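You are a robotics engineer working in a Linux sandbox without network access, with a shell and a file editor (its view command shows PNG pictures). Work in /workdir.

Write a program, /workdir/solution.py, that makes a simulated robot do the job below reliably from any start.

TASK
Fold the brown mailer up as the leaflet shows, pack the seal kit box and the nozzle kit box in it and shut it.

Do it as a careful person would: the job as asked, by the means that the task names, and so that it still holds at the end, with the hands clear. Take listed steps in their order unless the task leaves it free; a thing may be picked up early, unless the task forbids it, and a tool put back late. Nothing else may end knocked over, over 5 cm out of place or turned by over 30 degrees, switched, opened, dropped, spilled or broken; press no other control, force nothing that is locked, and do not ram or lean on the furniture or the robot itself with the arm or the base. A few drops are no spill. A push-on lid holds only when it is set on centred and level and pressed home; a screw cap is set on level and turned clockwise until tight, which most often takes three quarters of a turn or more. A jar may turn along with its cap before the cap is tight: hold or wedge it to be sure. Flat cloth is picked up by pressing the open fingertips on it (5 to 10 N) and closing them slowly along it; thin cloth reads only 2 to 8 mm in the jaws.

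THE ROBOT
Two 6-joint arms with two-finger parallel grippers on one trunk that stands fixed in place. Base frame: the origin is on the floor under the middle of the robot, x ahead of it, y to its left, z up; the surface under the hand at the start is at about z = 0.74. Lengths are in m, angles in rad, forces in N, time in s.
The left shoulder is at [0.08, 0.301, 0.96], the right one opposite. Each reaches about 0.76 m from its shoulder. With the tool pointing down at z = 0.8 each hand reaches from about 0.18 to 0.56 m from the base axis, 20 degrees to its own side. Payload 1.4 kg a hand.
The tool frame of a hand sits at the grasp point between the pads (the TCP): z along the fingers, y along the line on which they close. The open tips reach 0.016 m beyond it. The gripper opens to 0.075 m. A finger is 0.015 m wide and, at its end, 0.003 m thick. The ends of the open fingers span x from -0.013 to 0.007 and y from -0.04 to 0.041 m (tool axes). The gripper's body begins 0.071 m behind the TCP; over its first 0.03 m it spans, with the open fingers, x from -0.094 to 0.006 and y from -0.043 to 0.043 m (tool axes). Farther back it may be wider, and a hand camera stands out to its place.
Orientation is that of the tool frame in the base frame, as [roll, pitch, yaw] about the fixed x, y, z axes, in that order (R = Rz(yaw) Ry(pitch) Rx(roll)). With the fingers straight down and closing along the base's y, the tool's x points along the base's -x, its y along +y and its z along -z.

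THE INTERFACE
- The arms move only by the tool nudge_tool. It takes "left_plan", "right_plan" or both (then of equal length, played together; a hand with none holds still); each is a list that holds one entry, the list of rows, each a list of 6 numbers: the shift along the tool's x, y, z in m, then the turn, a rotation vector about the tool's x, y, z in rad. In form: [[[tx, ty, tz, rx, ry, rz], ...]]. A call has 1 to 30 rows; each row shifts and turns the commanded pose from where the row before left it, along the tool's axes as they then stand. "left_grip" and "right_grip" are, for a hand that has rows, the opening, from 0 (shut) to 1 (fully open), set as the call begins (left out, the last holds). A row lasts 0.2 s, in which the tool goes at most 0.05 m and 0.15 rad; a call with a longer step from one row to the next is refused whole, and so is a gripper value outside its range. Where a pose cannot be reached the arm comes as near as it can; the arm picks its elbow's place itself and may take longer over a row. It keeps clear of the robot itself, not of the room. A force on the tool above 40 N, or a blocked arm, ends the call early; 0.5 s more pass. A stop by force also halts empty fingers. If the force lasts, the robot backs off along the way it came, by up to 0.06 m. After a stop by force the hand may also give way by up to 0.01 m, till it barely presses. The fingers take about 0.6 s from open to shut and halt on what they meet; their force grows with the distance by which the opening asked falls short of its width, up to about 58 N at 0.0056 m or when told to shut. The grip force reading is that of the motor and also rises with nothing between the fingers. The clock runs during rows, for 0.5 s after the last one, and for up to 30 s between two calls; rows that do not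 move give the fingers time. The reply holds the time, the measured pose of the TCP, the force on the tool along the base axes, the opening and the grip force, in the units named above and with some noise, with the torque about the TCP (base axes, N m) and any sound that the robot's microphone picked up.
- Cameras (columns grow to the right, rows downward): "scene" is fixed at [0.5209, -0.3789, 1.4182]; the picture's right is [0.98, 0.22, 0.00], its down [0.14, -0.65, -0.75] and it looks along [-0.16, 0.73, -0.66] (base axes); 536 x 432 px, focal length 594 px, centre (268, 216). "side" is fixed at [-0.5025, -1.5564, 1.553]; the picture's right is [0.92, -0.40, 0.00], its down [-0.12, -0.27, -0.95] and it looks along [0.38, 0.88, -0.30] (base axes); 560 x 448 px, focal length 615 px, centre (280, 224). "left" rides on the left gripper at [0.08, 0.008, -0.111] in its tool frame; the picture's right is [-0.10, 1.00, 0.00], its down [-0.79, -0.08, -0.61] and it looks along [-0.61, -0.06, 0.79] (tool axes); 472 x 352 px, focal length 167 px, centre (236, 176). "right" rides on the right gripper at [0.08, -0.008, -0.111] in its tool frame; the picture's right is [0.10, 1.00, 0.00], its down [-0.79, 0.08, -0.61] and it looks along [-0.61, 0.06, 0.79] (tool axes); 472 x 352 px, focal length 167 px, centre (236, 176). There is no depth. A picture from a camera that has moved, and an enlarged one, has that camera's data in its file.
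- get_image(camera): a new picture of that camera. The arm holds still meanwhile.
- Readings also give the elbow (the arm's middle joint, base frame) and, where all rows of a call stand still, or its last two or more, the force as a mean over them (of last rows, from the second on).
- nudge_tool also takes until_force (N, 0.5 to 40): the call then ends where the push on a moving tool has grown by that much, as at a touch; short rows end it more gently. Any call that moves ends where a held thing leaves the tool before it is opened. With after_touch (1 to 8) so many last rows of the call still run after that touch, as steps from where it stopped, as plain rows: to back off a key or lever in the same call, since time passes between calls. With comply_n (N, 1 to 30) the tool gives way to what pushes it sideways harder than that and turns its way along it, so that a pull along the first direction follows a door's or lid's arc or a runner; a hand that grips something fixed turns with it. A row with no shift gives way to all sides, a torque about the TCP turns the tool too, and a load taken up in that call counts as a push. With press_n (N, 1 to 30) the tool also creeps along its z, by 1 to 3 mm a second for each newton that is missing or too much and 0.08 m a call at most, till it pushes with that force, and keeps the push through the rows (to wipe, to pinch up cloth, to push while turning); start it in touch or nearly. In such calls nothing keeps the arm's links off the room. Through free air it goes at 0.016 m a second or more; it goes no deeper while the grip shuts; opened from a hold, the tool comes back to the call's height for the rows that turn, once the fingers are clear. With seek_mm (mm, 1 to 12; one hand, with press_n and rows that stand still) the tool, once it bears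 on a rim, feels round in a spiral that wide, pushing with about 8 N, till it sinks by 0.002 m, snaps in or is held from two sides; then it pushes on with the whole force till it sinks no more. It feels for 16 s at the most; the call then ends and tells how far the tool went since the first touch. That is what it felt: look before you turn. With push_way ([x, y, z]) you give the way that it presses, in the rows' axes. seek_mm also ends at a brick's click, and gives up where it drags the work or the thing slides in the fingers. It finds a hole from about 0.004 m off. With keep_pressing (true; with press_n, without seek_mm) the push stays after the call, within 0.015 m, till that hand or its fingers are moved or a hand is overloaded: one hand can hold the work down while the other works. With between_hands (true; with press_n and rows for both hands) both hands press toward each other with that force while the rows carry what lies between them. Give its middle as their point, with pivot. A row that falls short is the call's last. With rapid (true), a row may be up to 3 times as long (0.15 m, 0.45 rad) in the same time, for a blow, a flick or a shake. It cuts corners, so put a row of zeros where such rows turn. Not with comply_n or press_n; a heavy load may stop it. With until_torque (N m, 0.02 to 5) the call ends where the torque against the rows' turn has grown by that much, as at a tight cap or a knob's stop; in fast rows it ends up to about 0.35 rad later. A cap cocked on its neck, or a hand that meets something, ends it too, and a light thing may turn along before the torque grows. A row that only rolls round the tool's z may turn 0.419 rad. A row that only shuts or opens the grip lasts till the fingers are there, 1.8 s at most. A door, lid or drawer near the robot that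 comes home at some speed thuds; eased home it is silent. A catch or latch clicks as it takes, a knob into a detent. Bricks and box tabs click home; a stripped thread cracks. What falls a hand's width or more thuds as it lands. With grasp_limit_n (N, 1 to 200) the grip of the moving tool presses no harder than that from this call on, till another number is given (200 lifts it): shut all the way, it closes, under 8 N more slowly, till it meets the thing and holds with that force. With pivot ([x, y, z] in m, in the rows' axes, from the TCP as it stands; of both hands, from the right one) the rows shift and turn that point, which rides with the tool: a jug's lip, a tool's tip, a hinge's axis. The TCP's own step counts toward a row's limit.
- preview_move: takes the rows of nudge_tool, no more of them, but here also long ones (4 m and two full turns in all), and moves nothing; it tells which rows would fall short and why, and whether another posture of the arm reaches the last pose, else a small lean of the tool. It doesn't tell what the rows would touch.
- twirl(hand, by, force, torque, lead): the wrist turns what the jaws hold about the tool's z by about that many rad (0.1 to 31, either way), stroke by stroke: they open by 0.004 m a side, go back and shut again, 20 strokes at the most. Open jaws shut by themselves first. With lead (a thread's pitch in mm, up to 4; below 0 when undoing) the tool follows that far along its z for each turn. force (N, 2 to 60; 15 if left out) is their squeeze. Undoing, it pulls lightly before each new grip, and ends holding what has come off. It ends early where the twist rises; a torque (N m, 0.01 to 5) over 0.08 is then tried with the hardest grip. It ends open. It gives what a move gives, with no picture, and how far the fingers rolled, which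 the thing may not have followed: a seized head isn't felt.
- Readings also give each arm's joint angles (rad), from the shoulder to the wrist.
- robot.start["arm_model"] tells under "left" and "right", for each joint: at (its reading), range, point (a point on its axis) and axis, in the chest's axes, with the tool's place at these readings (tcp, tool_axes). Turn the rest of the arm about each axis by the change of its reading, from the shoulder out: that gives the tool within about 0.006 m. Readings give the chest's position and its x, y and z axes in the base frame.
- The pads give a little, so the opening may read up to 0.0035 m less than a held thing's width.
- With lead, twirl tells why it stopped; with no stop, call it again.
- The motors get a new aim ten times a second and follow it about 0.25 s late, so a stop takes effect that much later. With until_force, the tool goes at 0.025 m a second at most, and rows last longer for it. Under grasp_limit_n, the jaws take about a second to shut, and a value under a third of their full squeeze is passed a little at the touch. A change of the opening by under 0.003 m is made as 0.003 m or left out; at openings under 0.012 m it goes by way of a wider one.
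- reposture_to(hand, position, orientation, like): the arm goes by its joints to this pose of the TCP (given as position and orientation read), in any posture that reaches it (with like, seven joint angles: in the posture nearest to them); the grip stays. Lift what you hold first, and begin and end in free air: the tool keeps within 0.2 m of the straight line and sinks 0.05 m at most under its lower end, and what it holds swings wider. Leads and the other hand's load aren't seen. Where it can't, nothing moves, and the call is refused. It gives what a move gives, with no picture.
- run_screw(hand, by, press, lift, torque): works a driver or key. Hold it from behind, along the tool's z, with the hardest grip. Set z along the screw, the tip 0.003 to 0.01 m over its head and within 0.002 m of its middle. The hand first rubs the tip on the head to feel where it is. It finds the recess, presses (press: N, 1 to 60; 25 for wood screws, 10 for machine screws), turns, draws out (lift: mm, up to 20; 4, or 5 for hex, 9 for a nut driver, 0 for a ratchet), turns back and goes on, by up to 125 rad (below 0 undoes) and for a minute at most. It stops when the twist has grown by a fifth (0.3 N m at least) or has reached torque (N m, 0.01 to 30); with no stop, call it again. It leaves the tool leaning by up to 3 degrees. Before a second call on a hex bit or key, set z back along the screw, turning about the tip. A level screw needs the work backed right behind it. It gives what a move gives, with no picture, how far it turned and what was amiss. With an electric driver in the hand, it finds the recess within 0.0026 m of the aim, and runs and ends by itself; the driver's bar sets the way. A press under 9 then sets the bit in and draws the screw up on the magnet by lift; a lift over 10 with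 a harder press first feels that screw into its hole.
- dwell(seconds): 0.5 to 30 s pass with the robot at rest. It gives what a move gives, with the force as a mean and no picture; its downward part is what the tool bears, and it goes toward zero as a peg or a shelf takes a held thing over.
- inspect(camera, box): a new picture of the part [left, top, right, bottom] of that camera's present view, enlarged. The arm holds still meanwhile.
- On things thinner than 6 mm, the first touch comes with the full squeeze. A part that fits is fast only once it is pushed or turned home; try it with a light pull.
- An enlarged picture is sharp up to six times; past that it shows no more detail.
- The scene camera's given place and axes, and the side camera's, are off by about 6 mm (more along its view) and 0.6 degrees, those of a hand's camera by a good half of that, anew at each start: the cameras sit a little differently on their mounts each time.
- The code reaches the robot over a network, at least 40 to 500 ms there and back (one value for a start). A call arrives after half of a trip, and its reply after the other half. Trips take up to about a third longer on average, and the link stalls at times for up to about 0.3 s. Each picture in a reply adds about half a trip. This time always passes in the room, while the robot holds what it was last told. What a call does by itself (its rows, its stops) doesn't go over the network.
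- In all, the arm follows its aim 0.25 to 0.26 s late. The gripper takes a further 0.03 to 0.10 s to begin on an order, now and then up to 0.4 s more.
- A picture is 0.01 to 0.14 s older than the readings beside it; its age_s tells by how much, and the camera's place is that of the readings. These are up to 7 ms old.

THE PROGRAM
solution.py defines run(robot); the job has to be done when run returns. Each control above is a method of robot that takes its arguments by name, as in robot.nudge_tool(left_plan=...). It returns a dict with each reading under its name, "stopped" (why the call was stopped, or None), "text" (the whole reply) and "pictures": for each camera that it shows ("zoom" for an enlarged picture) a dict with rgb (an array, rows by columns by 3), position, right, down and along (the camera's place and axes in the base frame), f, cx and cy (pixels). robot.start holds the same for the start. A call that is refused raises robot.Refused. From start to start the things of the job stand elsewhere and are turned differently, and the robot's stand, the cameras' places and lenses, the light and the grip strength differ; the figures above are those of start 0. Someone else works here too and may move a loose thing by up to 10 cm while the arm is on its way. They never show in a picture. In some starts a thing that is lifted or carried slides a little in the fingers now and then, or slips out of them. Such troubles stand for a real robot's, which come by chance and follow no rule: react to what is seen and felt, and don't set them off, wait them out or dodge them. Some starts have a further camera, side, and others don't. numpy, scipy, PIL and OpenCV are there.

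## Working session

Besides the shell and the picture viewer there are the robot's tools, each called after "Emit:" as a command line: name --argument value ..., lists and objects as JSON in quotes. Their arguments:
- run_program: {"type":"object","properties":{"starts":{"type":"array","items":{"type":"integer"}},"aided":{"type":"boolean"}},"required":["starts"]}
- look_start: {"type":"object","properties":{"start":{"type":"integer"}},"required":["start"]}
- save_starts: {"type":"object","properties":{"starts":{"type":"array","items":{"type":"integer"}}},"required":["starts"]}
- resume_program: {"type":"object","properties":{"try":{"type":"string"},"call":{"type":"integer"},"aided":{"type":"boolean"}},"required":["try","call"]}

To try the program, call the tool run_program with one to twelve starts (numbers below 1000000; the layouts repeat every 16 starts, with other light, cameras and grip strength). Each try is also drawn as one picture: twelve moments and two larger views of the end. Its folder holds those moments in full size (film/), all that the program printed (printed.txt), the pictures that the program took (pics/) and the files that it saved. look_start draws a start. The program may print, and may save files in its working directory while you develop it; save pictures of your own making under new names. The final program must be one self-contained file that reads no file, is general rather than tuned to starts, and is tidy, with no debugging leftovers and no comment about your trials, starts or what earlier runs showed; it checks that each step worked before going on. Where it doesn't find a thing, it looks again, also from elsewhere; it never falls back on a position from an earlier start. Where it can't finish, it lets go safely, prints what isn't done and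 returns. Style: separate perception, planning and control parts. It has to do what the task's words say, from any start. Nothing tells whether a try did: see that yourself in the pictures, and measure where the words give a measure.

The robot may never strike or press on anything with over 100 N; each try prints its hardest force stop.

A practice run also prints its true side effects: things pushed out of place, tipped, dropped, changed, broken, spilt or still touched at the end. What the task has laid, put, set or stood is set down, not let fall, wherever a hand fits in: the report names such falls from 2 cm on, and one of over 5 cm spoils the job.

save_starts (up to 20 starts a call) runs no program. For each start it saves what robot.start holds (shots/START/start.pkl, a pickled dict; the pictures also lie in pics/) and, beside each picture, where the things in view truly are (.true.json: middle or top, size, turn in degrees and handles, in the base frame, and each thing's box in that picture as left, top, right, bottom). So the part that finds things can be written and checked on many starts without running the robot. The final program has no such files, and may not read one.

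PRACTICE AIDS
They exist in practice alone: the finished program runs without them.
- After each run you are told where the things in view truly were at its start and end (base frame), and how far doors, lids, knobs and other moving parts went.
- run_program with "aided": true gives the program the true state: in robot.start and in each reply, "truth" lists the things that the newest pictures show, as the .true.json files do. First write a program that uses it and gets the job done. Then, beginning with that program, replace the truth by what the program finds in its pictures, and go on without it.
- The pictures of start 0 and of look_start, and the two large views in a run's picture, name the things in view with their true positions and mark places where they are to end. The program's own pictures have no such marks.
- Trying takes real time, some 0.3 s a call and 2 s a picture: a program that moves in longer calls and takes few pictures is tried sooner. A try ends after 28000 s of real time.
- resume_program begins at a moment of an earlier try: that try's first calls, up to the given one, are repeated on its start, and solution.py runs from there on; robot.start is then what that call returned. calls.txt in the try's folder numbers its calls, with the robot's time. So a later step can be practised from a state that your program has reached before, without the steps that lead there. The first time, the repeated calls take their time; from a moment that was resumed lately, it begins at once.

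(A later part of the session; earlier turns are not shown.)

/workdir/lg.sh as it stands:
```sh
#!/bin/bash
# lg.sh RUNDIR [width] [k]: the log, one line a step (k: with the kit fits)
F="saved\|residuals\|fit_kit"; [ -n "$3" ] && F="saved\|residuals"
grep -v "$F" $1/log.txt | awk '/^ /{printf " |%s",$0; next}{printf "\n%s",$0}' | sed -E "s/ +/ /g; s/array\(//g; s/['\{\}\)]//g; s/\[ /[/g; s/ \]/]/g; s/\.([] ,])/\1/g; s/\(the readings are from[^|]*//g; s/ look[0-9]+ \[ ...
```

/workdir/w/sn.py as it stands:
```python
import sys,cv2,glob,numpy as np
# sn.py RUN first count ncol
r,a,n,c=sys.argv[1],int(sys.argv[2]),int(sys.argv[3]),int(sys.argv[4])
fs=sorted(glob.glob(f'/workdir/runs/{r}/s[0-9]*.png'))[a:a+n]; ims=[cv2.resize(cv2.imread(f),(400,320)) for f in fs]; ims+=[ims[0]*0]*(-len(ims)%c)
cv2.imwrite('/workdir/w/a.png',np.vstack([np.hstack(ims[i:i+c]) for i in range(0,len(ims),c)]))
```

```bash
cd /workdir && ./lg.sh runs/105_start98 420 | sed -n 14,42p; ls runs/105_start98/s0*.png; python3 w/sn.py 105_start98 3 6 3
```

```text
STEP raising the front flap left 1.6 spot=-40.0 flip=-1.0 pitch=15.0 lean=51.0 | [117] rest 7 w0 65.1 w 59.1 L err[5.1 -3.8 -5.5] w59.1 | [122] rest 18 w0 63.9 w 57.5 L err[6.5 -4.1 -4.4] w57.5 | [127] rest 35 w0 42.8 w 2.5 L err[6.7 11.4 -21.9] w2.5 | @136 ag=0.94/692 dM=[0.3 7.3 1.3] front=80 | places 187 110 tried 2 rough 7.76 best 8.39 raising the tuck flap
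MOVE [312.3 200.4 -171.8] [360 120 -40]
STEP moving the mailer left 0.1 x=-28.0 flip=1.0 pitch=0.0 | [148] part L err[1.3 3.3 1] w2.5 | [149] part L err[-1.3 2.2 2.2] w2.5 | [150] eased L err[-0.7 0.9 1.8] w3.0 | @159 ag=0.98/831 dM=[3.4 1.6 -2.1] front=71 
STEP moving the mailer left 0.1 x=-28.0 flip=-1.0 pitch=0.0 | [171] part L err[-1.4 -0.9 1] w2.5 | [172] part L err[-1 0.4 1.6] w2.5 | [173] eased L err[-0.2 0.5 -0.1] w3.0 | @183 ag=0.98/907 dM=[-1.3 0 0.1] 
STEP raising the tuck flap left 0.1 spot=-35.0 flip=-1.0 pitch=0.0 lean=51.0 | [198] rest 0 w0 69.2 w 43.7 L err[-0.4 -7.4 -12.3] w43.7 
TROUBLE the tuck flap did not come up | [201] trouble L err[1.4 0.4 2.5] w74.7 dM=[0.8 -5.1 0.5] tuck=11 | @208 ag=0.97/898 dM=[0.5 -5.3 0.2] tuck=12 
STEP raising the tuck flap left 0.6 spot=0.0 flip=-1.0 pitch=15.0 lean=51.0 | [219] rest 12 w0 68.3 w 52.2 L err[-5.2 0.4 -6.6] w52.2 | [224] rest 34 w0 58.0 w 46.0 L err[-3.2 0.8 -2.2] w46.0 | [230] rest 51 w0 39.6 w 3.0 L err[-3.4 -7.3 -8] w3.0 | @239 ag=0.94/774 dM=[-3.4 -18.6 -1.1] tuck=82 
STEP raising the back wall left 1.2 x=0.0 flip=-1.0 pitch=-15.0 lean=0.0 | [255] farthest L err[0.1 -1.2 3.1] w2.1 R err[3.7 -4.4 -5.1] w0.0 | @268 ag=0.96/858 dM=[0.8 0.8 0.1] back=82 lid=3 tuck=0 lbe=-2 
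STEP creasing the front wall right 0.7 spot=[60 -104] follow=0.0 | [284] held L err[-3.4 2.5 -3.7] w0.0 R err[-1.3 6.8 2.2] w0.0 | @294 ag=0.93/847 dM=[-0.4 0.3 0.3] front=89 rfe=-13 
STEP creasing the back wall left 1.5 spot=[-60 104] follow=0.0 | [309] held L err[-5.1 0.3 -4] w0.0 R err[3.5 -4.5 -4.7] w0.0 | @319 ag=0.93/827 dM=[0.3 -0.1 0.1] back=86 lbe=-10 rbe=-8 | places 1027 19 tried 17 rough 19.75 best 30.89 folding the left front ear
MOVE [342.6 104.6 -40.3] [420 180 -100]
STEP moving the mailer left 0.1 x=-28.0 flip=-1.0 pitch=0.0 | [331] part L err[-1.7 0.3 0.3] w2.5 | [332] part L err[4.6 1 0.4] w2.5 | [333] eased L err[1.4 0.6 0.6] w3.0 | @342 ag=0.96/952 dM=[1.4 3.6 0.2] front=71 back=82 lfe=-13 rbe=-11 rt=1 
STEP folding the left back ear left 2.3 spot=[-122 70] follow=0.2 | [356] held L err[-0.5 4.9 2.3] w0.0 R err[6.1 1 -3] w0.0 | @366 ag=0.95/953 dM=[-0.5 -0.1 0.2] back=72 lbe=88 
STEP folding the right back ear right 1.2 spot=[122 63] follow=0.4 | [379] held L err[-4.8 -4.9 -5.9] w0.0 R err[-5.6 6.3 8.1] w0.0 | @389 ag=0.95/937 dM=[0.5 -0.4 -0.1] back=68 rbe=96 
STEP folding the right front ear right 0.5 spot=[122 -63] follow=0.0 | [403] held L err[-0.8 -5.6 -4.6] w0.0 R err[-2 -7.5 2.4] w0.0 | @413 ag=0.93/939 dM=[-0 -0.1 -0] front=76 rfe=95 
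STEP folding the left front ear left 0.7 spot=[-122 -63] follow=0.0 | [426] held L err[2.9 -7.7 -2.4] w0.0 R err[4.2 -3.1 -2.5] w0.0 | @436 ag=0.95/886 dM=[-0.2 0.4 -0] front=78 lfe=97 
STEP raising the left side wall left 0.1 x=-28.0 flip=1.0 pitch=0.0 | [448] part L err[-0.1 0.9 1.3] w2.5 | [449] part L err[-0.4 -0.2 2.8] w2.5 | [450] eased L err[-0.9 -0.3 1.5] w3.0 | @457 ag=0.95/880 dM=[-0.9 2 0.1] front=88 lo=20 
STEP raising the right side wall left 0.5 x=28.0 flip=-1.0 pitch=-15.0 | [468] part L err[1.5 0.8 3.2] w2.5 | [469] part L err[-0.8 0.3 3.9] w2.5 | [470] eased L err[-0.3 -0 2.9] w3.0 | @478 ag=0.93/866 dM=[1.1 1.2 0.3] ro=19 
STEP standing the back wall upright left 0.2 x=-119.0 flip=-1.0 pitch=-45.0 | [488] upright L err[-1 0.9 5] w1.8 | @496 ag=0.94/860 dM=[-0.4 3.7 -0.3] back=88 
STEP rolling in the left side wall left 4.8 y=-12.0 flip=-1.0 pitch=-25.0 steep=0.0 | [520] 55 lead [-0.4 -12.5] L err[-0.7 1.5 19] w74.5 R err[1.2 -0.4 1.8] w2.8 | [524] 120 lead [-7.7 -25] L err[-0.4 12.1 32.5] w49.7 R err[1.4 0.1 1.6] w2.8 | [527] 160 lead [-19.9 -25] L err[-30.5 26.1 34.6] w42.1 R err[2.4 2.6 1.4] w2.8 | [531] pinched L err[-21.2 34.7 37.5] w42.6 R err[2.6 1.6 1.5] w2.8 | [536] again L err[-43.2 
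MOVE [441.5 107.8 -98.5] [441.5 107.8 -98.5]
STEP rolling in the left side wall left 3.8 y=-9.0 flip=-1.0 pitch=-30.0 steep=0.0
TROUBLE the wall is not in the right hand | [630] trouble R err[0.4 -0.5 2.1] w0.0 dM=[-0.6 0.1 -0.1] lo=40 ri=-1 | @637 ag=0.87/752 dM=[-0.1 -0.1 -0] lt=26 li=34 lt-13 li+10 | @640 ag=0.87/755 dM=[0 0 -0] lt=31 li=29 lt-7 li+5 | places 3680 453 tried 21 rough 7.17 best 15.07 rolling in the left side wall
MOVE [441.4 107.9 -98.5] [500 80 -80]
STEP moving the mailer left 0.1 x=-28.0 flip=-1.0 pitch=0.0 | [651] part L err[1.6 1 3.5] w2.5 | [652] part L err[-3 1.4 3.1] w2.5 | [653] eased L err[0.9 2 -2.1] w3.0 | @661 ag=0.85/787 dM=[0.4 15.5 -0.9] lfe=83 lbe=86 lt=34 li=27 lt-4 | @664 ag=0.86/800 dM=[-0 0.1 -0] lfe=87 lt=37 li=24 
STEP moving the mailer left 0.1 x=-28.0 flip=-1.0 pitch=0.0 | check 0.83 514 [0.4 -0.1 0.1] | [674] part L err[0.3 6.5 1] w2.5 | [675] part L err[-0.8 7 1] w2.5 | [676] eased L err[1.4 3.5 0.2] w3.0 | @683 ag=0.87/804 dM=[0.4 16.6 -1.9] lt=39 li=22 | @686 ag=0.86/801 dM=[-0 -0.1 -0] lt=42 li=19 li-4
STEP moving the mailer left 0.1 x=-28.0 flip=-1.0 pitch=0.0 | check 0.83 513 [0.5 -0.1 0.1] | [696] part L err[0.8 6.6 2.9] w2.5 | [697] part L err[0.4 7.2 1.4] w2.5 | [698] eased L err[1.4 4.4 0.4] w3.0 | @705 ag=0.87/809 dM=[0.3 18.9 -1.4] li=17 lt+5 li-6 | @708 ag=0.87/809 dM=[0 0 -0] lt+5 li-6
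STEP moving the mailer left 0.1 x=-28.0 flip=-1.0 pitch=0.0 | check 0.83 515 [0.4 -0.1 0] | [718] part L err[-0 5.7 1.3] w2.5 | [719] part L err[0.2 6 1.4] w2.5 | [720] eased L err[1.8 4 0.2] w3.0 | @727 ag=0.86/804 dM=[0.6 17.1 -1.9] lt=45 lt+7 li-7 | @730 ag=0.87/808 dM=[-0.1 -0 0] lt+7 li-7
STEP moving the mailer left 0.1 x=-28.0 flip=-1.0 pitch=0.0 | check 0.83 516 [0.6 -0.2 0] | [740] part L err[-0.1 5.7 2.8] w2.5 | [741] part L err[0.1 6 1.9] w2.5 | [742] eased L err[1.8 3.7 1] w3.0 | @749 ag=0.86/784 dM=[0.6 18.3 -1.4] lt+9 li-9 | @752 ag=0.86/804 dM=[0 0 -0] lt+9 li-10
runs/105_start98/s000.png
runs/105_start98/s001.png
runs/105_start98/s002.png
runs/105_start98/s003.png
runs/105_start98/s004.png
runs/105_start98/s005.png
runs/105_start98/s006.png
runs/105_start98/s007.png
runs/105_start98/s008.png
runs/105_start98/s009.png
runs/105_start98/s010.png
runs/105_start98/s011.png
```

View /workdir/w/a.png

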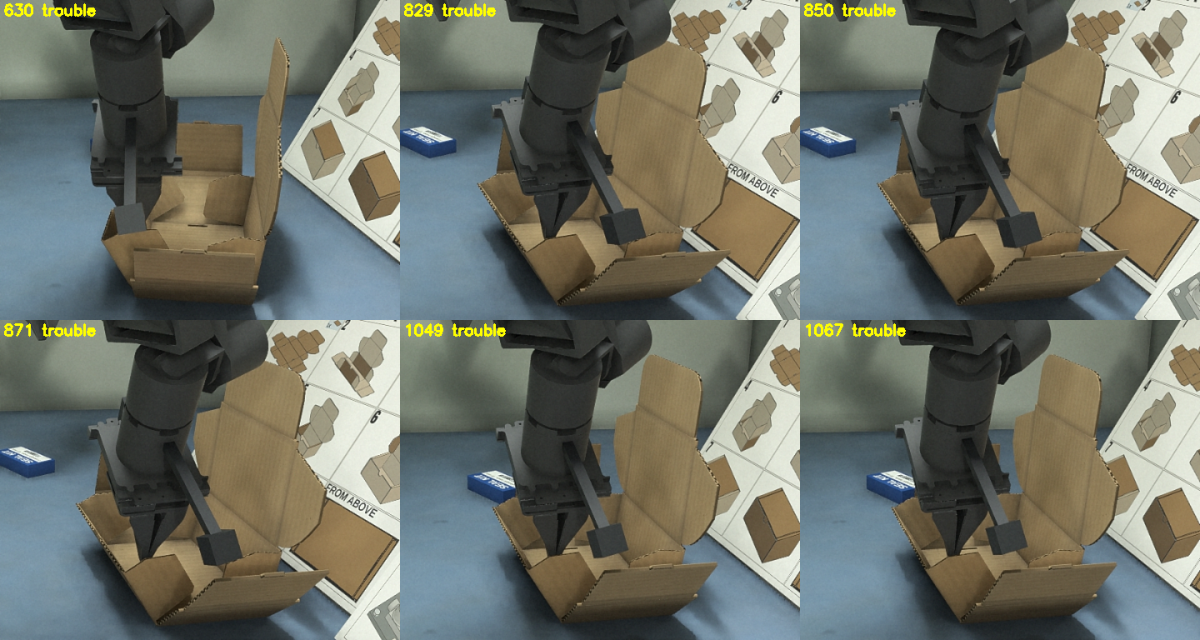

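```bash
cd /workdir && awk '/STEP rolling in the left/{c++} c>=1&&c<=3' runs/105_start98/log.txt | grep -v fit_kit | cut -c1-250 | head -70; sed -n 505,545p runs/105_start98/calls.txt | cut -c1-160 | head -5
```

```text
STEP rolling in the left side wall left 4.8 y=-12.0 flip=-1.0 pitch=-25.0 steep=0.0
   [520] 55 lead [ -0.4 -12.5] L err[-0.7  1.5 19. ] w74.5 R err[ 1.2 -0.4  1.8] w2.8 
   [524] 120 lead [ -7.7 -25. ] L err[-0.4 12.1 32.5] w49.7 R err[1.4 0.1 1.6] w2.8 
   [527] 160 lead [-19.9 -25. ] L err[-30.5  26.1  34.6] w42.1 R err[2.4 2.6 1.4] w2.8 
   [531] pinched L err[-21.2  34.7  37.5] w42.6 R err[2.6 1.6 1.5] w2.8 
   [536] again L err[-43.2  29.5  39.4] w40.3 R err[4.1 4.3 1.4] w2.8 
   [542] rolled 0 clicks 0 roll [-0.8  0.2  0.2] L err[-2.1 -3.4 -2.6] w40.9 
   [543] rolled 3 clicks 0 roll [-1.7  5.   0.1] L err[-6.5 -6.  -4.2] w39.6 
   [544] rolled 7 clicks 0 roll [-1.9  9.5 -0.8] L err[-3.7 -6.4 -2.6] w39.6 
   [545] rolled 11 clicks 0 roll [-1.9 12.9 -1.6] L err[-0.  -6.6 -1.9] w39.6 
   [546] rolled 15 clicks 0 roll [-1.9 16.6 -2.4] L err[ 3.9 -6.3 -1.1] w39.6 
   [547] rolled 19 clicks 0 roll [-2.1 19.9 -3.3] L err[ 7.4 -6.  -0.7] w39.6 
   [548] unrolled L err[-4.8 -1.9  3.6] w39.1 
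   [558] again L err[-23.1  43.2  41. ] w39.6 R err[0.7 9.2 4.6] w3.0 
   [564] rolled 0 clicks 0 roll [-0.8  0.3  0.7] L err[-3.4 -4.5 -4.8] w37.5 
   [565] rolled 3 clicks 0 roll [-1.2  4.4  0.1] L err[-5.2 -5.4 -4.5] w36.6 
   [566] rolled 7 clicks 0 roll [-1.1  8.2 -0.2] L err[-2.7 -5.1 -2.3] w36.3 
   [567] rolled 11 clicks 0 roll [-1.  12.3 -1. ] L err[ 1.  -4.9  0.2] w36.3 
   [568] rolled 15 clicks 0 roll [-0.8 15.6 -1.6] L err[ 4.5 -4.   1.8] w36.3 
   [569] rolled 19 clicks 0 roll [-0.7 19.4 -2.3] L err[ 8.2 -2.9  3.6] w36.1 
   [570] unrolled L err[-1.8  2.6  2.6] w34.5 
   settled right 26.74 3.99
   [580] again L err[-70.1  65.9  62.3] w38.4 R err[ 47.1 -20.9 -39.2] w0.0 
   settled right 27.19 3.58
   [586] rolled 0 clicks 0 roll [-0.3 -0.4  0.7] L err[-1.1 -2.  -1.4] w36.8 
   [587] rolled 3 clicks 0 roll [-0.3  2.8  0.6] L err[ 0.1 -1.9  1.4] w36.8 
   [588] rolled 7 clicks 0 roll [-0.   7.1 -0.4] L err[ 3.1 -0.9  5.9] w36.8 
   [589] rolled 11 clicks 0 roll [ 0.3 11.  -1.5] L err[7.1 0.7 9.7] w36.8 
   [590] rolled 15 clicks 0 roll [ 1.  15.4 -2.5] L err[ 9.4  4.1 13.3] w36.8 
   [591] rolled 19 clicks 0 roll [ 1.9 20.  -2.6] L err[10.9  7.9 16.2] w36.8 
   [592] unrolled L err[-3.8  7.6  6.7] w34.3 
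   [598] opened L err[0.2 0.9 0.5] w38.4 R err[-4.   7.   9.9] w5.7 
   [599] left L err[-1.2  4.1  2.4] w38.2 R err[-4.4  7.3 10.1] w5.5 
   look40 [609] t=1569 ag=0.70/626 dM=[66.5 23.4  1.6] front=109 back=83 lfe=94 lw=-3 lo=43 lt=20 li=38 rfe=97 ro=31 rt=15 ri=11 ERR [0.4 0.6 0.4] ro-10 rt+8 ri+11
   look41 [615] t=1583 ag=0.73/627 dM=[-0.1 -0.6 -0.4] li=40 ro=39 rt=7 ri=3 ERR [ 0.7  0.  -0. ] lfe+16 lt-18 li+17
   look42 [619] t=1592 ag=0.88/713 dM=[ 0.1 -0.1 -0. ] front=59 lfe=77 rfe=100 ERR [ 0.6 -0.1 -0. ] lt-18 li+16
   places 3678 445 tried 10 rough 7.17 best 12.52 rolling in the left side wall
MOVE [441.5 107.8 -98.5] [441.5 107.8 -98.5]
STEP rolling in the left side wall left 3.8 y=-9.0 flip=-1.0 pitch=-30.0 steep=0.0
TROUBLE the wall is not in the right hand
   [630] trouble R err[ 0.4 -0.5  2.1] w0.0 dM=[-0.6  0.1 -0.1] lo=40 ri=-1
   look44 [637] t=1631 ag=0.87/752 dM=[-0.1 -0.1 -0. ] lt=26 li=34 ERR [ 0.7 -0.2 -0.1] lt-13 li+10
   look45 [640] t=1636 ag=0.87/755 dM=[ 0.  0. -0.] lt=31 li=29 ERR [ 0.8 -0.1 -0.1] lt-7 li+5
   places 3680 453 tried 21 rough 7.17 best 15.07 rolling in the left side wall
MOVE [441.4 107.9 -98.5] [500.  80. -80.]
STEP moving the mailer left 0.1 x=-28.0 flip=-1.0 pitch=0.0
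   [651] part L err[1.6 1.  3.5] w2.5 
   [652] part L err[-3.   1.4  3.1] w2.5 
   [653] eased L err[ 0.9  2.  -2.1] w3.0 
   look47 [661] t=1705 ag=0.85/787 dM=[ 0.4 15.5 -0.9] lfe=83 lbe=86 lt=34 li=27 ERR [ 0.3 -0.5  0.5] lt-4
   look48 [664] t=1709 ag=0.86/800 dM=[-0.   0.1 -0. ] lfe=87 lt=37 li=24 ERR [ 0.3 -0.4  0.5] 
STEP moving the mailer left 0.1 x=-28.0 flip=-1.0 pitch=0.0
   check 0.83 514 [ 0.4 -0.1  0.1]
   [674] part L err[0.3 6.5 1. ] w2.5 
   [675] part L err[-0.8  7.   1. ] w2.5 
   [676] eased L err[1.4 3.5 0.2] w3.0 
   look50 [683] t=1753 ag=0.87/804 dM=[ 0.4 16.6 -1.9] lt=39 li=22 ERR [ 0.2 -0.4 -0.5] 
   look51 [686] t=1756 ag=0.86/801 dM=[-0.  -0.1 -0. ] lt=42 li=19 ERR [ 0.2 -0.5 -0.5] li-4
STEP moving the mailer left 0.1 x=-28.0 flip=-1.0 pitch=0.0
   check 0.83 513 [ 0.5 -0.1  0.1]
   [696] part L err[0.8 6.6 2.9] w2.5 
   [697] part L err[0.4 7.2 1.4] w2.5 
   [698] eased L err[1.4 4.4 0.4] w3.0 
   look53 [705] t=1791 ag=0.87/809 dM=[ 0.3 18.9 -1.4] li=17 ERR [ 0.8 -0.3  0. ] lt+5 li-6
   look54 [708] t=1795 ag=0.87/809 dM=[ 0.  0. -0.]  ERR [ 0.8 -0.3  0. ] lt+5 li-6
STEP moving the mailer left 0.1 x=-28.0 flip=-1.0 pitch=0.0
   check 0.83 515 [ 0.4 -0.1  0. ]
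   [718] part L err[-0.   5.7  1.3] w2.5 
   [719] part L err[0.2 6.  1.4] w2.5 
   [720] eased L err[1.8 4.  0.2] w3.0 
505 1109.0 s inspect
506 1111.2 s nudge_tool
507 1113.9 s nudge_tool
508 1115.1 s nudge_tool
509 1116.5 s nudge_tool
```

```bash
cd /workdir && for d in runs/105_* runs/104_* runs/093_*; do ./lg.sh $d 2000 | grep "STEP rolling in" | sed -E "s/STEP rolling in the (left|right) side wall/\1/; s/\| \[[0-9]+\] (55|120|160) lead (\[[^]]*\]) [^|]*/\1\2 /g; s/[LR] err\[[^]]*\] //g" | sed "s|^|$(basename $d) |" | cut -c1-200; done
```

```text
105_start112 left left 5.5 y=-6.0 flip=-1.0 pitch=-30.0 steep=0.0 55[-0.8 -3.7] 120[-7 -7.2] 160[-11 -8.2] | ! 589 stopped in row 2 (left hand: the held thing left the tool; the commanded pose is now 
105_start112 right right 8.5 y=-6.0 flip=1.0 pitch=-30.0 steep=1.0 55[-3.1 -18.2] 120[-24 -25] | ! 652 stopped in row 3 (right hand: the held thing left the tool; the commanded pose is now the measure
105_start112 right right 7.2 y=-6.0 flip=1.0 pitch=-30.0 steep=0.0 | settled right 9.65 0.88 120[0.9 4.3] 160[-0.9 -1.2] | [763] pinched w2.7 w8.5 | [768] again w2.7 w8.6 | [774] rolled 0 clicks 0 rol
105_start112 right right 7.7 y=-6.0 flip=1.0 pitch=-30.0 steep=0.0 120[-1.3 -2.3] 160[-3 -7.7] | [865] pinched w2.7 w8.6 | [870] again w2.7 w8.6 | [876] rolled 0 clicks 0 roll [-0.8 -0.1 0.2] w8.6 | [
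105_start112 right right 8.0 y=-6.0 flip=1.0 pitch=-30.0 steep=0.0 120[-10.8 -25] 160[-19.4 -25] | [968] pinched w2.7 w0.0 | [973] again w2.7 w0.0 | [979] rolled 0 clicks 0 roll [-0.2 -0.1 0.2] w0.0 |
105_start112 right right 6.7 y=-6.0 flip=1.0 pitch=-30.0 steep=0.0 120[-0.9 -4.8] 160[-1.8 -5.7] | [1019] pinched w2.7 w8.6 | [1024] again w2.7 w8.8 | [1030] rolled 0 clicks 0 roll [-0.6 0.1 0.4] w8.8
105_start115 left left 5.5 y=-12.0 flip=-1.0 pitch=-25.0 steep=0.0 55[-0.6 -5.9] 120[-6.7 -10.4] 160[-12.1 -12.1] | ! 459 stopped in row 2 (left hand: the held thing left the tool; the commanded pose 
105_start115 right right 5.7 y=-12.0 flip=1.0 pitch=-25.0 steep=0.0 55[-3.3 -9.8] 120[-8.4 -10.8] 160[-9.7 -11.9] | ! 540 stopped in row 2 (right hand: the held thing left the tool; the commanded pose
105_start116 left left 2.7 y=-15.0 flip=-1.0 pitch=-20.0 steep=0.0 55[0.3 -5.1] 120[-3.7 -5.4] 160[-8.5 -7] | ! 549 stopped in row 2 (left hand: the held thing left the tool; the commanded pose is now
105_start116 right right 6.1 y=0.0 flip=1.0 pitch=-30.0 steep=0.0 55[0.5 -8.9] 120[-11.4 -17.2] 160[-17 -20.7] | ! 616 stopped in row 2 (right hand: the held thing left the tool; the commanded pose is
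105_start117 left left 6.1 y=-12.0 flip=-1.0 pitch=-25.0 steep=0.0 55[-0 -10.6] 120[-7.2 -17] 160[-11.6 -18.6] | ! 462 stopped in row 2 (left hand: the held thing left the tool; the commanded pose is 
105_start117 right right 4.5 y=-12.0 flip=1.0 pitch=-25.0 steep=0.0 55[-2 -6.1] 120[-6.3 -7.8] 160[-11.3 -12.6] | [542] pinched w2.6 w8.6 | [547] again w2.6 w8.9 | [553] rolled 0 clicks 0 roll [-0.7 -
105_start118 left left 3.4 y=-15.0 flip=-1.0 pitch=-25.0 steep=0.0 55[0.1 -8.2] 120[-5.9 -14.4] 160[-10.6 -14.9] | ! 497 stopped in row 2 (left hand: the held thing left the tool; the commanded pose i
105_start118 right right 6.0 y=-6.0 flip=1.0 pitch=-30.0 steep=0.0 55[-1.3 -4] 120[-5.6 -5.5] 160[-9.6 -9.2] | ! 578 stopped in row 2 (right hand: the held thing left the tool; the commanded pose is n
105_start121 left left 4.7 y=-12.0 flip=-1.0 pitch=-25.0 steep=0.0 55[-2.2 -8.9] 120[-9.1 -11.8] 160[-12.3 -14.4] | ! 492 stopped in row 2 (left hand: the held thing left the tool; the commanded pose 
105_start121 right right 5.6 y=-6.0 flip=1.0 pitch=-30.0 steep=0.0 55[-1.8 -7.9] 120[-10.2 -9.6] 160[-13.7 -11.4] | ! 564 stopped in row 2 (right hand: the held thing left the tool; the commanded pose
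105_start122 left left 5.8 y=-6.0 flip=-1.0 pitch=-30.0 steep=0.0 55[-1.7 -8.8] 120[-8.8 -11.6] 160[-12.8 -15.9] | ! 445 stopped in row 2 (left hand: the held thing left the tool; the commanded pose i
105_start122 right right 6.0 y=-6.0 flip=1.0 pitch=-30.0 steep=0.0 55[-1.8 -7.2] 120[-8.3 -12.9] 160[-11.9 -11.6] | ! 521 stopped in row 2 (right hand: the held thing left the tool; the commanded pose
105_start124 left left 5.2 y=-9.0 flip=-1.0 pitch=-25.0 steep=0.0 55[-0.5 -6.6] 120[-6.2 -8.8] 160[-13 -13.4] | ! 608 stopped in row 2 (left hand: the held thing left the tool; the commanded pose is n
105_start124 right right 5.5 y=-6.0 flip=1.0 pitch=-30.0 steep=0.0 55[-3.6 -9.1] 120[-10.4 -9.6] 160[-12 -12.7] | ! 669 stopped in row 2 (right hand: the held thing left the tool; the commanded pose i
105_start126 left left 6.0 y=-12.0 flip=-1.0 pitch=-25.0 steep=0.0 55[-3 -9.8] 120[-9.8 -10.9] 160[-14 -13.6] | ! 527 stopped in row 2 (left hand: the held thing left the tool; the commanded pose is n
105_start126 right right 6.0 y=-6.0 flip=1.0 pitch=-30.0 steep=0.0 55[-1.7 -6.9] 120[-8.6 -9.5] 160[-12.1 -11.8] | ! 612 stopped in row 2 (right hand: the held thing left the tool; the commanded pose 
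105_start127 left left 5.0 y=-12.0 flip=-1.0 pitch=-25.0 steep=0.0 55[0 -5.6] 120[-5.9 -13.1] 160[-12.3 -15.8] | ! 538 stopped in row 2 (left hand: the held thing left the tool; the commanded pose is 
105_start127 right right 6.6 y=-3.0 flip=1.0 pitch=-35.0 steep=0.0 55[-6.7 -2.6] 120[-10.7 -13.9] 160[-11.9 -16.1] | ! 619 stopped in row 2 (right hand: the held thing left the tool; the commanded pos
105_start98 left left 4.8 y=-12.0 flip=-1.0 pitch=-25.0 steep=0.0 55[-0.4 -12.5] 120[-7.7 -25] 160[-19.9 -25] | [531] pinched w42.6 w2.8 | [536] again w40.3 w2.8 | [542] rolled 0 clicks 0 roll [-0.8 0
105_start98 left left 3.8 y=-9.0 flip=-1.0 pitch=-30.0 steep=0.0
105_start98 left left 3.4 y=-12.0 flip=-1.0 pitch=-30.0 steep=0.0
105_start98 left left 5.7 y=-15.0 flip=-1.0 pitch=-20.0 steep=0.0
105_start98 left left 7.8 y=-12.0 flip=-1.0 pitch=-30.0 steep=0.0
105_start98 left left 3.9 y=-6.0 flip=-1.0 pitch=-25.0 steep=0.0
105_start98 left left 5.9 y=-21.0 flip=-1.0 pitch=-15.0 steep=0.0
105_start98 left left 7.7 y=-18.0 flip=-1.0 pitch=-35.0 steep=0.0
105_start98 left left 5.0 y=-18.0 flip=-1.0 pitch=-20.0 steep=0.0
105_start98 left left 7.1 y=-9.0 flip=-1.0 pitch=-30.0 steep=0.0
104_start100 left left 4.8 y=-12.0 flip=-1.0 pitch=-25.0 steep=0.0 55[1 -4.8] 120[-3.7 -6.4] 160[-6.9 -5.8] | ! 829 stopped in row 2 (left hand: the held thing left the tool; the commanded pose is now
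104_start100 right right 8.7 y=9.0 flip=1.0 pitch=-40.0 steep=1.0 55[4.5 3.6] 120[-0.4 -4.2] 160[-1 -4.1] | [958] pinched w2.5 w2.5 | [963] again w2.5 w2.5 | [970] rolled 0 clicks 0 roll [-1.3 -0.4 0.
104_start100 right right 8.2 y=-9.0 flip=1.0 pitch=-30.0 steep=1.0 55[5.3 2.3] 120[0.9 -5.6] 160[0.6 -5.1] | [1079] pinched w2.5 w0.0 | [1084] again w2.5 w0.0 | [1091] rolled 0 clicks 0 roll [-2.5 -2.
104_start100 right right 9.0 y=-6.0 flip=1.0 pitch=-30.0 steep=0.0 55[3.9 2.7] 120[1.5 -4.1] 160[0.7 -4.1] | [1170] pinched w2.5 w0.0 | [1175] again w2.5 w0.0 | ! 1183 right hand out of reach, approac
104_start100 right right 8.9 y=-9.0 flip=1.0 pitch=-30.0 steep=1.0 55[3.5 2.5] 120[1.2 -4] 160[0.6 -3.3] | [1264] pinched w9.0 w0.3 | [1269] again w9.0 w0.0 | [1275] rolled 0 clicks 0 roll [-1.8 -1.9 
104_start100 right right 7.9 y=-6.0 flip=1.0 pitch=-30.0 steep=1.0 55[3.4 2.8] 120[1 -3.4] 160[0.6 -3.5] | [1374] pinched w8.7 w1.4 | [1379] again w8.7 w1.4 | [1385] rolled 0 clicks 0 roll [-0.7 -0.7 
104_start100 right right 11.0 y=0.0 flip=1.0 pitch=-35.0 steep=1.0 55[3.9 3.4] 120[0.6 -23.3] 160[-0.8 -14.1] | [1426] pinched w8.7 w0.0 | [1431] again w8.7 w0.0 | [1437] rolled 0 clicks 0 roll [-2 -1
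104_start100 right right 10.7 y=-3.0 flip=1.0 pitch=-30.0 steep=0.0 55[4.3 3.6] 120[2.1 -2.3] 160[1.2 -2.5] | [1534] pinched w2.5 w1.4 | [1539] again w2.5 w1.7 | [1545] rolled 0 clicks 0 roll [-1 -0.6
104_start100 right right 11.4 y=-6.0 flip=1.0 pitch=-30.0 steep=1.0 55[5 2.2] 120[1.1 -5.5] 160[0.8 -4.6] | [1601] pinched w2.5 w0.6 | [1606] again w2.5 w0.0 | [1612] rolled 0 clicks 0 roll [-2.3 -1.9
104_start100 right right 8.8 y=-6.0 flip=1.0 pitch=-30.0 steep=0.0 55[4.1 1.4] 120[-0.1 -5.6] 160[-1 -5.2] | [1689] pinched w2.5 w0.6 | [1694] again w2.5 w0.0 | [1701] rolled 0 clicks 0 roll [-2.4 -1.
104_start100 right right 12.4 y=-3.0 flip=1.0 pitch=-30.0 steep=0.0 55[2.7 0.8] 120[-0.3 -6.8] 160[-0.5 -6] | [1785] pinched w2.5 w2.0 | [1790] again w2.5 w1.7 | [1797] rolled 0 clicks 0 roll [-1 -0.6
104_start100 right right 13.6 y=-6.0 flip=1.0 pitch=-30.0 steep=1.0 55[3.5 0.4] 120[1.5 -6.4] 160[1.9 -5.9] | [1901] pinched w9.0 w1.4 | [1906] again w9.0 w1.1 | [1912] rolled 0 clicks 0 roll [-0.4 -0
104_start101 left left 5.8 y=-6.0 flip=-1.0 pitch=-30.0 steep=0.0 55[-0.1 -11.1] 120[-10.8 -21.6] 160[-16.6 -22.2] | ! 425 stopped in row 2 (left hand: the held thing left the tool; the commanded pose
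104_start101 right right 4.8 y=-9.0 flip=1.0 pitch=-30.0 steep=0.0 55[-0.6 -5] 120[-6.3 -8] 160[-11.2 -12.2] | ! 495 stopped in row 2 (right hand: the held thing left the tool; the commanded pose is n
104_start102 left left 7.3 y=-6.0 flip=-1.0 pitch=-30.0 steep=1.0 55[-1.2 -9.7] 120[-9.6 -16] 160[-13.7 -16.5] | ! 513 stopped in row 2 (left hand: the held thing left the tool; the commanded pose is 
104_start102 right right 5.8 y=-6.0 flip=1.0 pitch=-30.0 steep=0.0 55[0.1 -4.9] 120[-6 -8.1] 160[-12.4 -12.2] | ! 593 stopped in row 2 (right hand: the held thing left the tool; the commanded pose is 
104_start103 left left 4.1 y=-15.0 flip=-1.0 pitch=-25.0 steep=0.0 55[-0.7 -7.1] 120[-7.6 -13.8] 160[-11.5 -13.4] | ! 480 stopped in row 2 (left hand: the held thing left the tool; the commanded pose 
104_start103 right right 6.1 y=-6.0 flip=1.0 pitch=-30.0 steep=0.0 55[-1.6 -4.9] 120[-7.7 -7.4] 160[-12.3 -11.5] | ! 562 stopped in row 2 (right hand: the held thing left the tool; the commanded pose 
104_start104 left left 4.0 y=-18.0 flip=-1.0 pitch=-20.0 steep=0.0 55[-0.1 -6.3] 120[-3.8 -5.2] 160[-7.7 -9.4] | ! 454 stopped in row 2 (left hand: the held thing left the tool; the commanded pose is 
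104_start104 right right 4.3 y=-9.0 flip=1.0 pitch=-25.0 steep=0.0 55[-2.9 -9.4] 120[-8.9 -10] 160[-11.7 -12] | ! 535 stopped in row 2 (right hand: the held thing left the tool; the commanded pose is 
104_start107 left left 4.7 y=-12.0 flip=-1.0 pitch=-25.0 steep=0.0 55[-0.9 -8] 120[-6.6 -11.8] 160[-11.5 -16.3] | ! 461 stopped in row 2 (left hand: the held thing left the tool; the commanded pose is
104_start107 right right 6.0 y=-6.0 flip=1.0 pitch=-30.0 steep=0.0 55[-2.1 -7.4] 120[-6.9 -9.7] 160[-11.1 -12.6] | ! 544 stopped in row 2 (right hand: the held thing left the tool; the commanded pose 
104_start109 left left 6.2 y=-12.0 flip=-1.0 pitch=-25.0 steep=0.0 55[-0.5 -5.6] 120[-5.9 -8.5] 160[-10.2 -12.3] | ! 535 stopped in row 2 (left hand: the held thing left the tool; the commanded pose i
104_start109 right right 5.0 y=-6.0 flip=1.0 pitch=-30.0 steep=0.0 55[-1.8 -8.2] 120[-9 -11.1] 160[-12.5 -14.2] | ! 614 stopped in row 2 (right hand: the held thing left the tool; the commanded pose i
104_start110 left left 4.4 y=-15.0 flip=-1.0 pitch=-25.0 steep=0.0 55[-1.5 -5.6] 120[-5.7 -6.2] 160[-10 -10.1] | ! 535 stopped in row 2 (left hand: the held thing left the tool; the commanded pose is 
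104_start110 right right 6.0 y=-6.0 flip=1.0 pitch=-30.0 steep=0.0 55[-0.9 -7.2] 120[-8.5 -9.7] 160[-11.9 -13.5] | ! 619 stopped in row 2 (right hand: the held thing left the tool; the commanded pose 
104_start111 left left 5.1 y=-12.0 flip=-1.0 pitch=-25.0 steep=0.0 55[-0.4 -7.8] 120[-5.2 -11.9] 160[-10.6 -14.6] | ! 502 stopped in row 2 (left hand: the held thing left the tool; the commanded pose 
104_start111 right right 5.4 y=-6.0 flip=1.0 pitch=-30.0 steep=0.0 55[-4.8 -8.6] 120[-12.1 -11.1] 160[-13.7 -10.4] | ! 583 stopped in row 2 (right hand: the held thing left the tool; the commanded pos
104_start96 left left 4.8 y=-12.0 flip=-1.0 pitch=-25.0 steep=0.0 55[0.9 -3.5] 120[-5.2 -6.4] 160[-10.7 -9.2] | ! 845 stopped in row 2 (left hand: the held thing left the tool; the commanded pose is n
104_start96 right right 7.8 y=-6.0 flip=1.0 pitch=-30.0 steep=1.0 55[-0.4 -6.1] 120[-8.8 -13.6] 160[-12.4 -15.1] | ! 910 stopped in row 2 (right hand: the held thing left the tool; the commanded pose 
104_start97 left left 6.2 y=-6.0 flip=-1.0 pitch=-30.0 steep=0.0 55[-0.4 -7.6] 120[-8.1 -10] 160[-12 -11.5] | ! 479 stopped in row 2 (left hand: the held thing left the tool; the commanded pose is now
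104_start97 right right 5.8 y=-6.0 flip=1.0 pitch=-30.0 steep=0.0 55[-1.8 -7.4] 120[-7.9 -9.8] 160[-12.4 -11.2] | ! 560 stopped in row 2 (right hand: the held thing left the tool; the commanded pose i
093_start71 left left 3.1 y=-18.0 flip=-1.0 pitch=-20.0 steep=0.0 55[-1.5 -9] 120[-5.2 -15.2] 160[-11.3 -17.3] | ! 443 stopped in row 2 (left hand: the held thing left the tool; the commanded pose is 
093_start71 right right 4.1 y=-12.0 flip=1.0 pitch=-25.0 steep=0.0 55[-1.2 -4.9] 120[-6.6 -4.9] 160[-11.2 -9.2] | ! 526 stopped in row 2 (right hand: the held thing left the tool; the commanded pose i
093_start74 left left 5.2 y=-12.0 flip=-1.0 pitch=-25.0 steep=0.0 55[-1.5 -6.7] 120[-6.9 -7.8] 160[-11.3 -11.3] | ! 450 stopped in row 2 (left hand: the held thing left the tool; the commanded pose is
093_start74 right right 6.4 y=-6.0 flip=1.0 pitch=-30.0 steep=0.0 55[-2.5 -9.4] 120[-8.5 -10.1] 160[-11.2 -12.7] | ! 516 stopped in row 2 (right hand: the held thing left the tool; the commanded pose 
093_start76 left left 5.4 y=-12.0 flip=-1.0 pitch=-25.0 steep=0.0 55[-1.1 -6.7] 120[-6.1 -8.9] 160[-11.5 -12.8] | ! 484 stopped in row 2 (left hand: the held thing left the tool; the commanded pose is
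093_start76 right right 5.6 y=-6.0 flip=1.0 pitch=-30.0 steep=0.0 55[-2.5 -9.3] 120[-9.6 -9.3] 160[-11.2 -11.9] | ! 566 stopped in row 2 (right hand: the held thing left the tool; the commanded pose i
093_start82 left left 7.9 y=-6.0 flip=-1.0 pitch=-30.0 steep=1.0 55[-0.7 -2.8] 120[-5.5 -5.1] 160[-11.2 -8] | ! 474 stopped in row 2 (left hand: the held thing left the tool; the commanded pose is now
093_start82 right right 5.9 y=-6.0 flip=1.0 pitch=-30.0 steep=0.0 55[-13.7 -17.6] 120[-9.4 -19.5] 160[-10 -21.3] | ! 545 stopped in row 2 (right hand: the held thing left the tool; the commanded pose 
093_start83 left left 4.3 y=-18.0 flip=-1.0 pitch=-20.0 steep=0.0 55[-1.5 -6.4] 120[-6.6 -10.8] 160[-10.2 -12.7] | ! 468 stopped in row 2 (left hand: the held thing left the tool; the commanded pose i
093_start83 right right 5.0 y=-12.0 flip=1.0 pitch=-25.0 steep=0.0 55[-0.7 -8.8] 120[-6.7 -9.4] 160[-9.5 -10.3] | ! 528 stopped in row 2 (right hand: the held thing left the tool; the commanded pose i
093_start85 left left 4.4 y=-12.0 flip=-1.0 pitch=-25.0 steep=0.0 55[-1.4 -8.9] 120[-8.9 -14.3] 160[-12.6 -16.4] | ! 495 stopped in row 2 (left hand: the held thing left the tool; the commanded pose i
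093_start85 right right 6.0 y=-6.0 flip=1.0 pitch=-30.0 steep=0.0 55[-0.7 -4.5] 120[-6.8 -7.9] 160[-12 -11.2] | ! 578 stopped in row 2 (right hand: the held thing left the tool; the commanded pose is 
093_start86 left left 6.6 y=-6.0 flip=-1.0 pitch=-30.0 steep=0.0 55[2.4 -8.9] | ! 471 stopped in row 2 (left hand: the held thing left the tool; the commanded pose is now the measured one 120[-6.9 -25
093_start86 left left 1.5 y=-6.0 flip=-1.0 pitch=-20.0 steep=0.0 55[0.5 -16.7] 120[-2.2 -25] 160[-11.2 -25] | [574] pinched w0.0 w2.7 | [579] again w0.0 w2.7 | [585] rolled 0 clicks 0 roll [-0.3 -0.1 
093_start86 left left 3.8 y=-18.0 flip=-1.0 pitch=-20.0 steep=0.0 120[-5 -8.2] 160[-6.5 -9] | ! 657 stopped in row 2 (left hand: the held thing left the tool; the commanded pose is now the measured on
093_start86 right right 5.4 y=-6.0 flip=1.0 pitch=-30.0 steep=0.0 55[-1.9 -8.3] 120[-6.9 -11.5] 160[-12.1 -14.7] | ! 741 stopped in row 2 (right hand: the held thing left the tool; the commanded pose 
093_start89 left left 6.6 y=-6.0 flip=-1.0 pitch=-30.0 steep=0.0 55[-0.8 -7.9] 120[-12.5 -14.1] 160[-13.9 -12.6] | ! 473 stopped in row 2 (left hand: the held thing left the tool; the commanded pose i
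093_start89 right right 5.8 y=-9.0 flip=1.0 pitch=-30.0 steep=0.0 55[-2.5 -7] 120[-7.9 -7] 160[-12.3 -11.5] | ! 561 stopped in row 2 (right hand: the held thing left the tool; the commanded pose is no
093_start93 left left 3.3 y=-12.0 flip=-1.0 pitch=-25.0 steep=0.0 55[-0.3 -7.1] 120[-7.7 -11.9] 160[-12.2 -14.4] | ! 466 stopped in row 2 (left hand: the held thing left the tool; the commanded pose i
093_start93 right right 5.3 y=-6.0 flip=1.0 pitch=-30.0 steep=0.0 55[-1.6 -8.5] 120[-8.8 -11.8] 160[-15.5 -17.4] | ! 532 stopped in row 2 (right hand: the held thing left the tool; the commanded pose 
093_start95 left left 4.5 y=-12.0 flip=-1.0 pitch=-25.0 steep=0.0 55[1 -8.8] 120[-6.2 -11.9] 160[-11.7 -15.9] | ! 474 stopped in row 2 (left hand: the held thing left the tool; the commanded pose is n
093_start95 right right 6.0 y=-6.0 flip=1.0 pitch=-30.0 steep=0.0 55[-1.9 -5] 120[-7.8 -7.2] 160[-13 -9.9] | ! 539 stopped in row 2 (right hand: the held thing left the tool; the commanded pose is now
```

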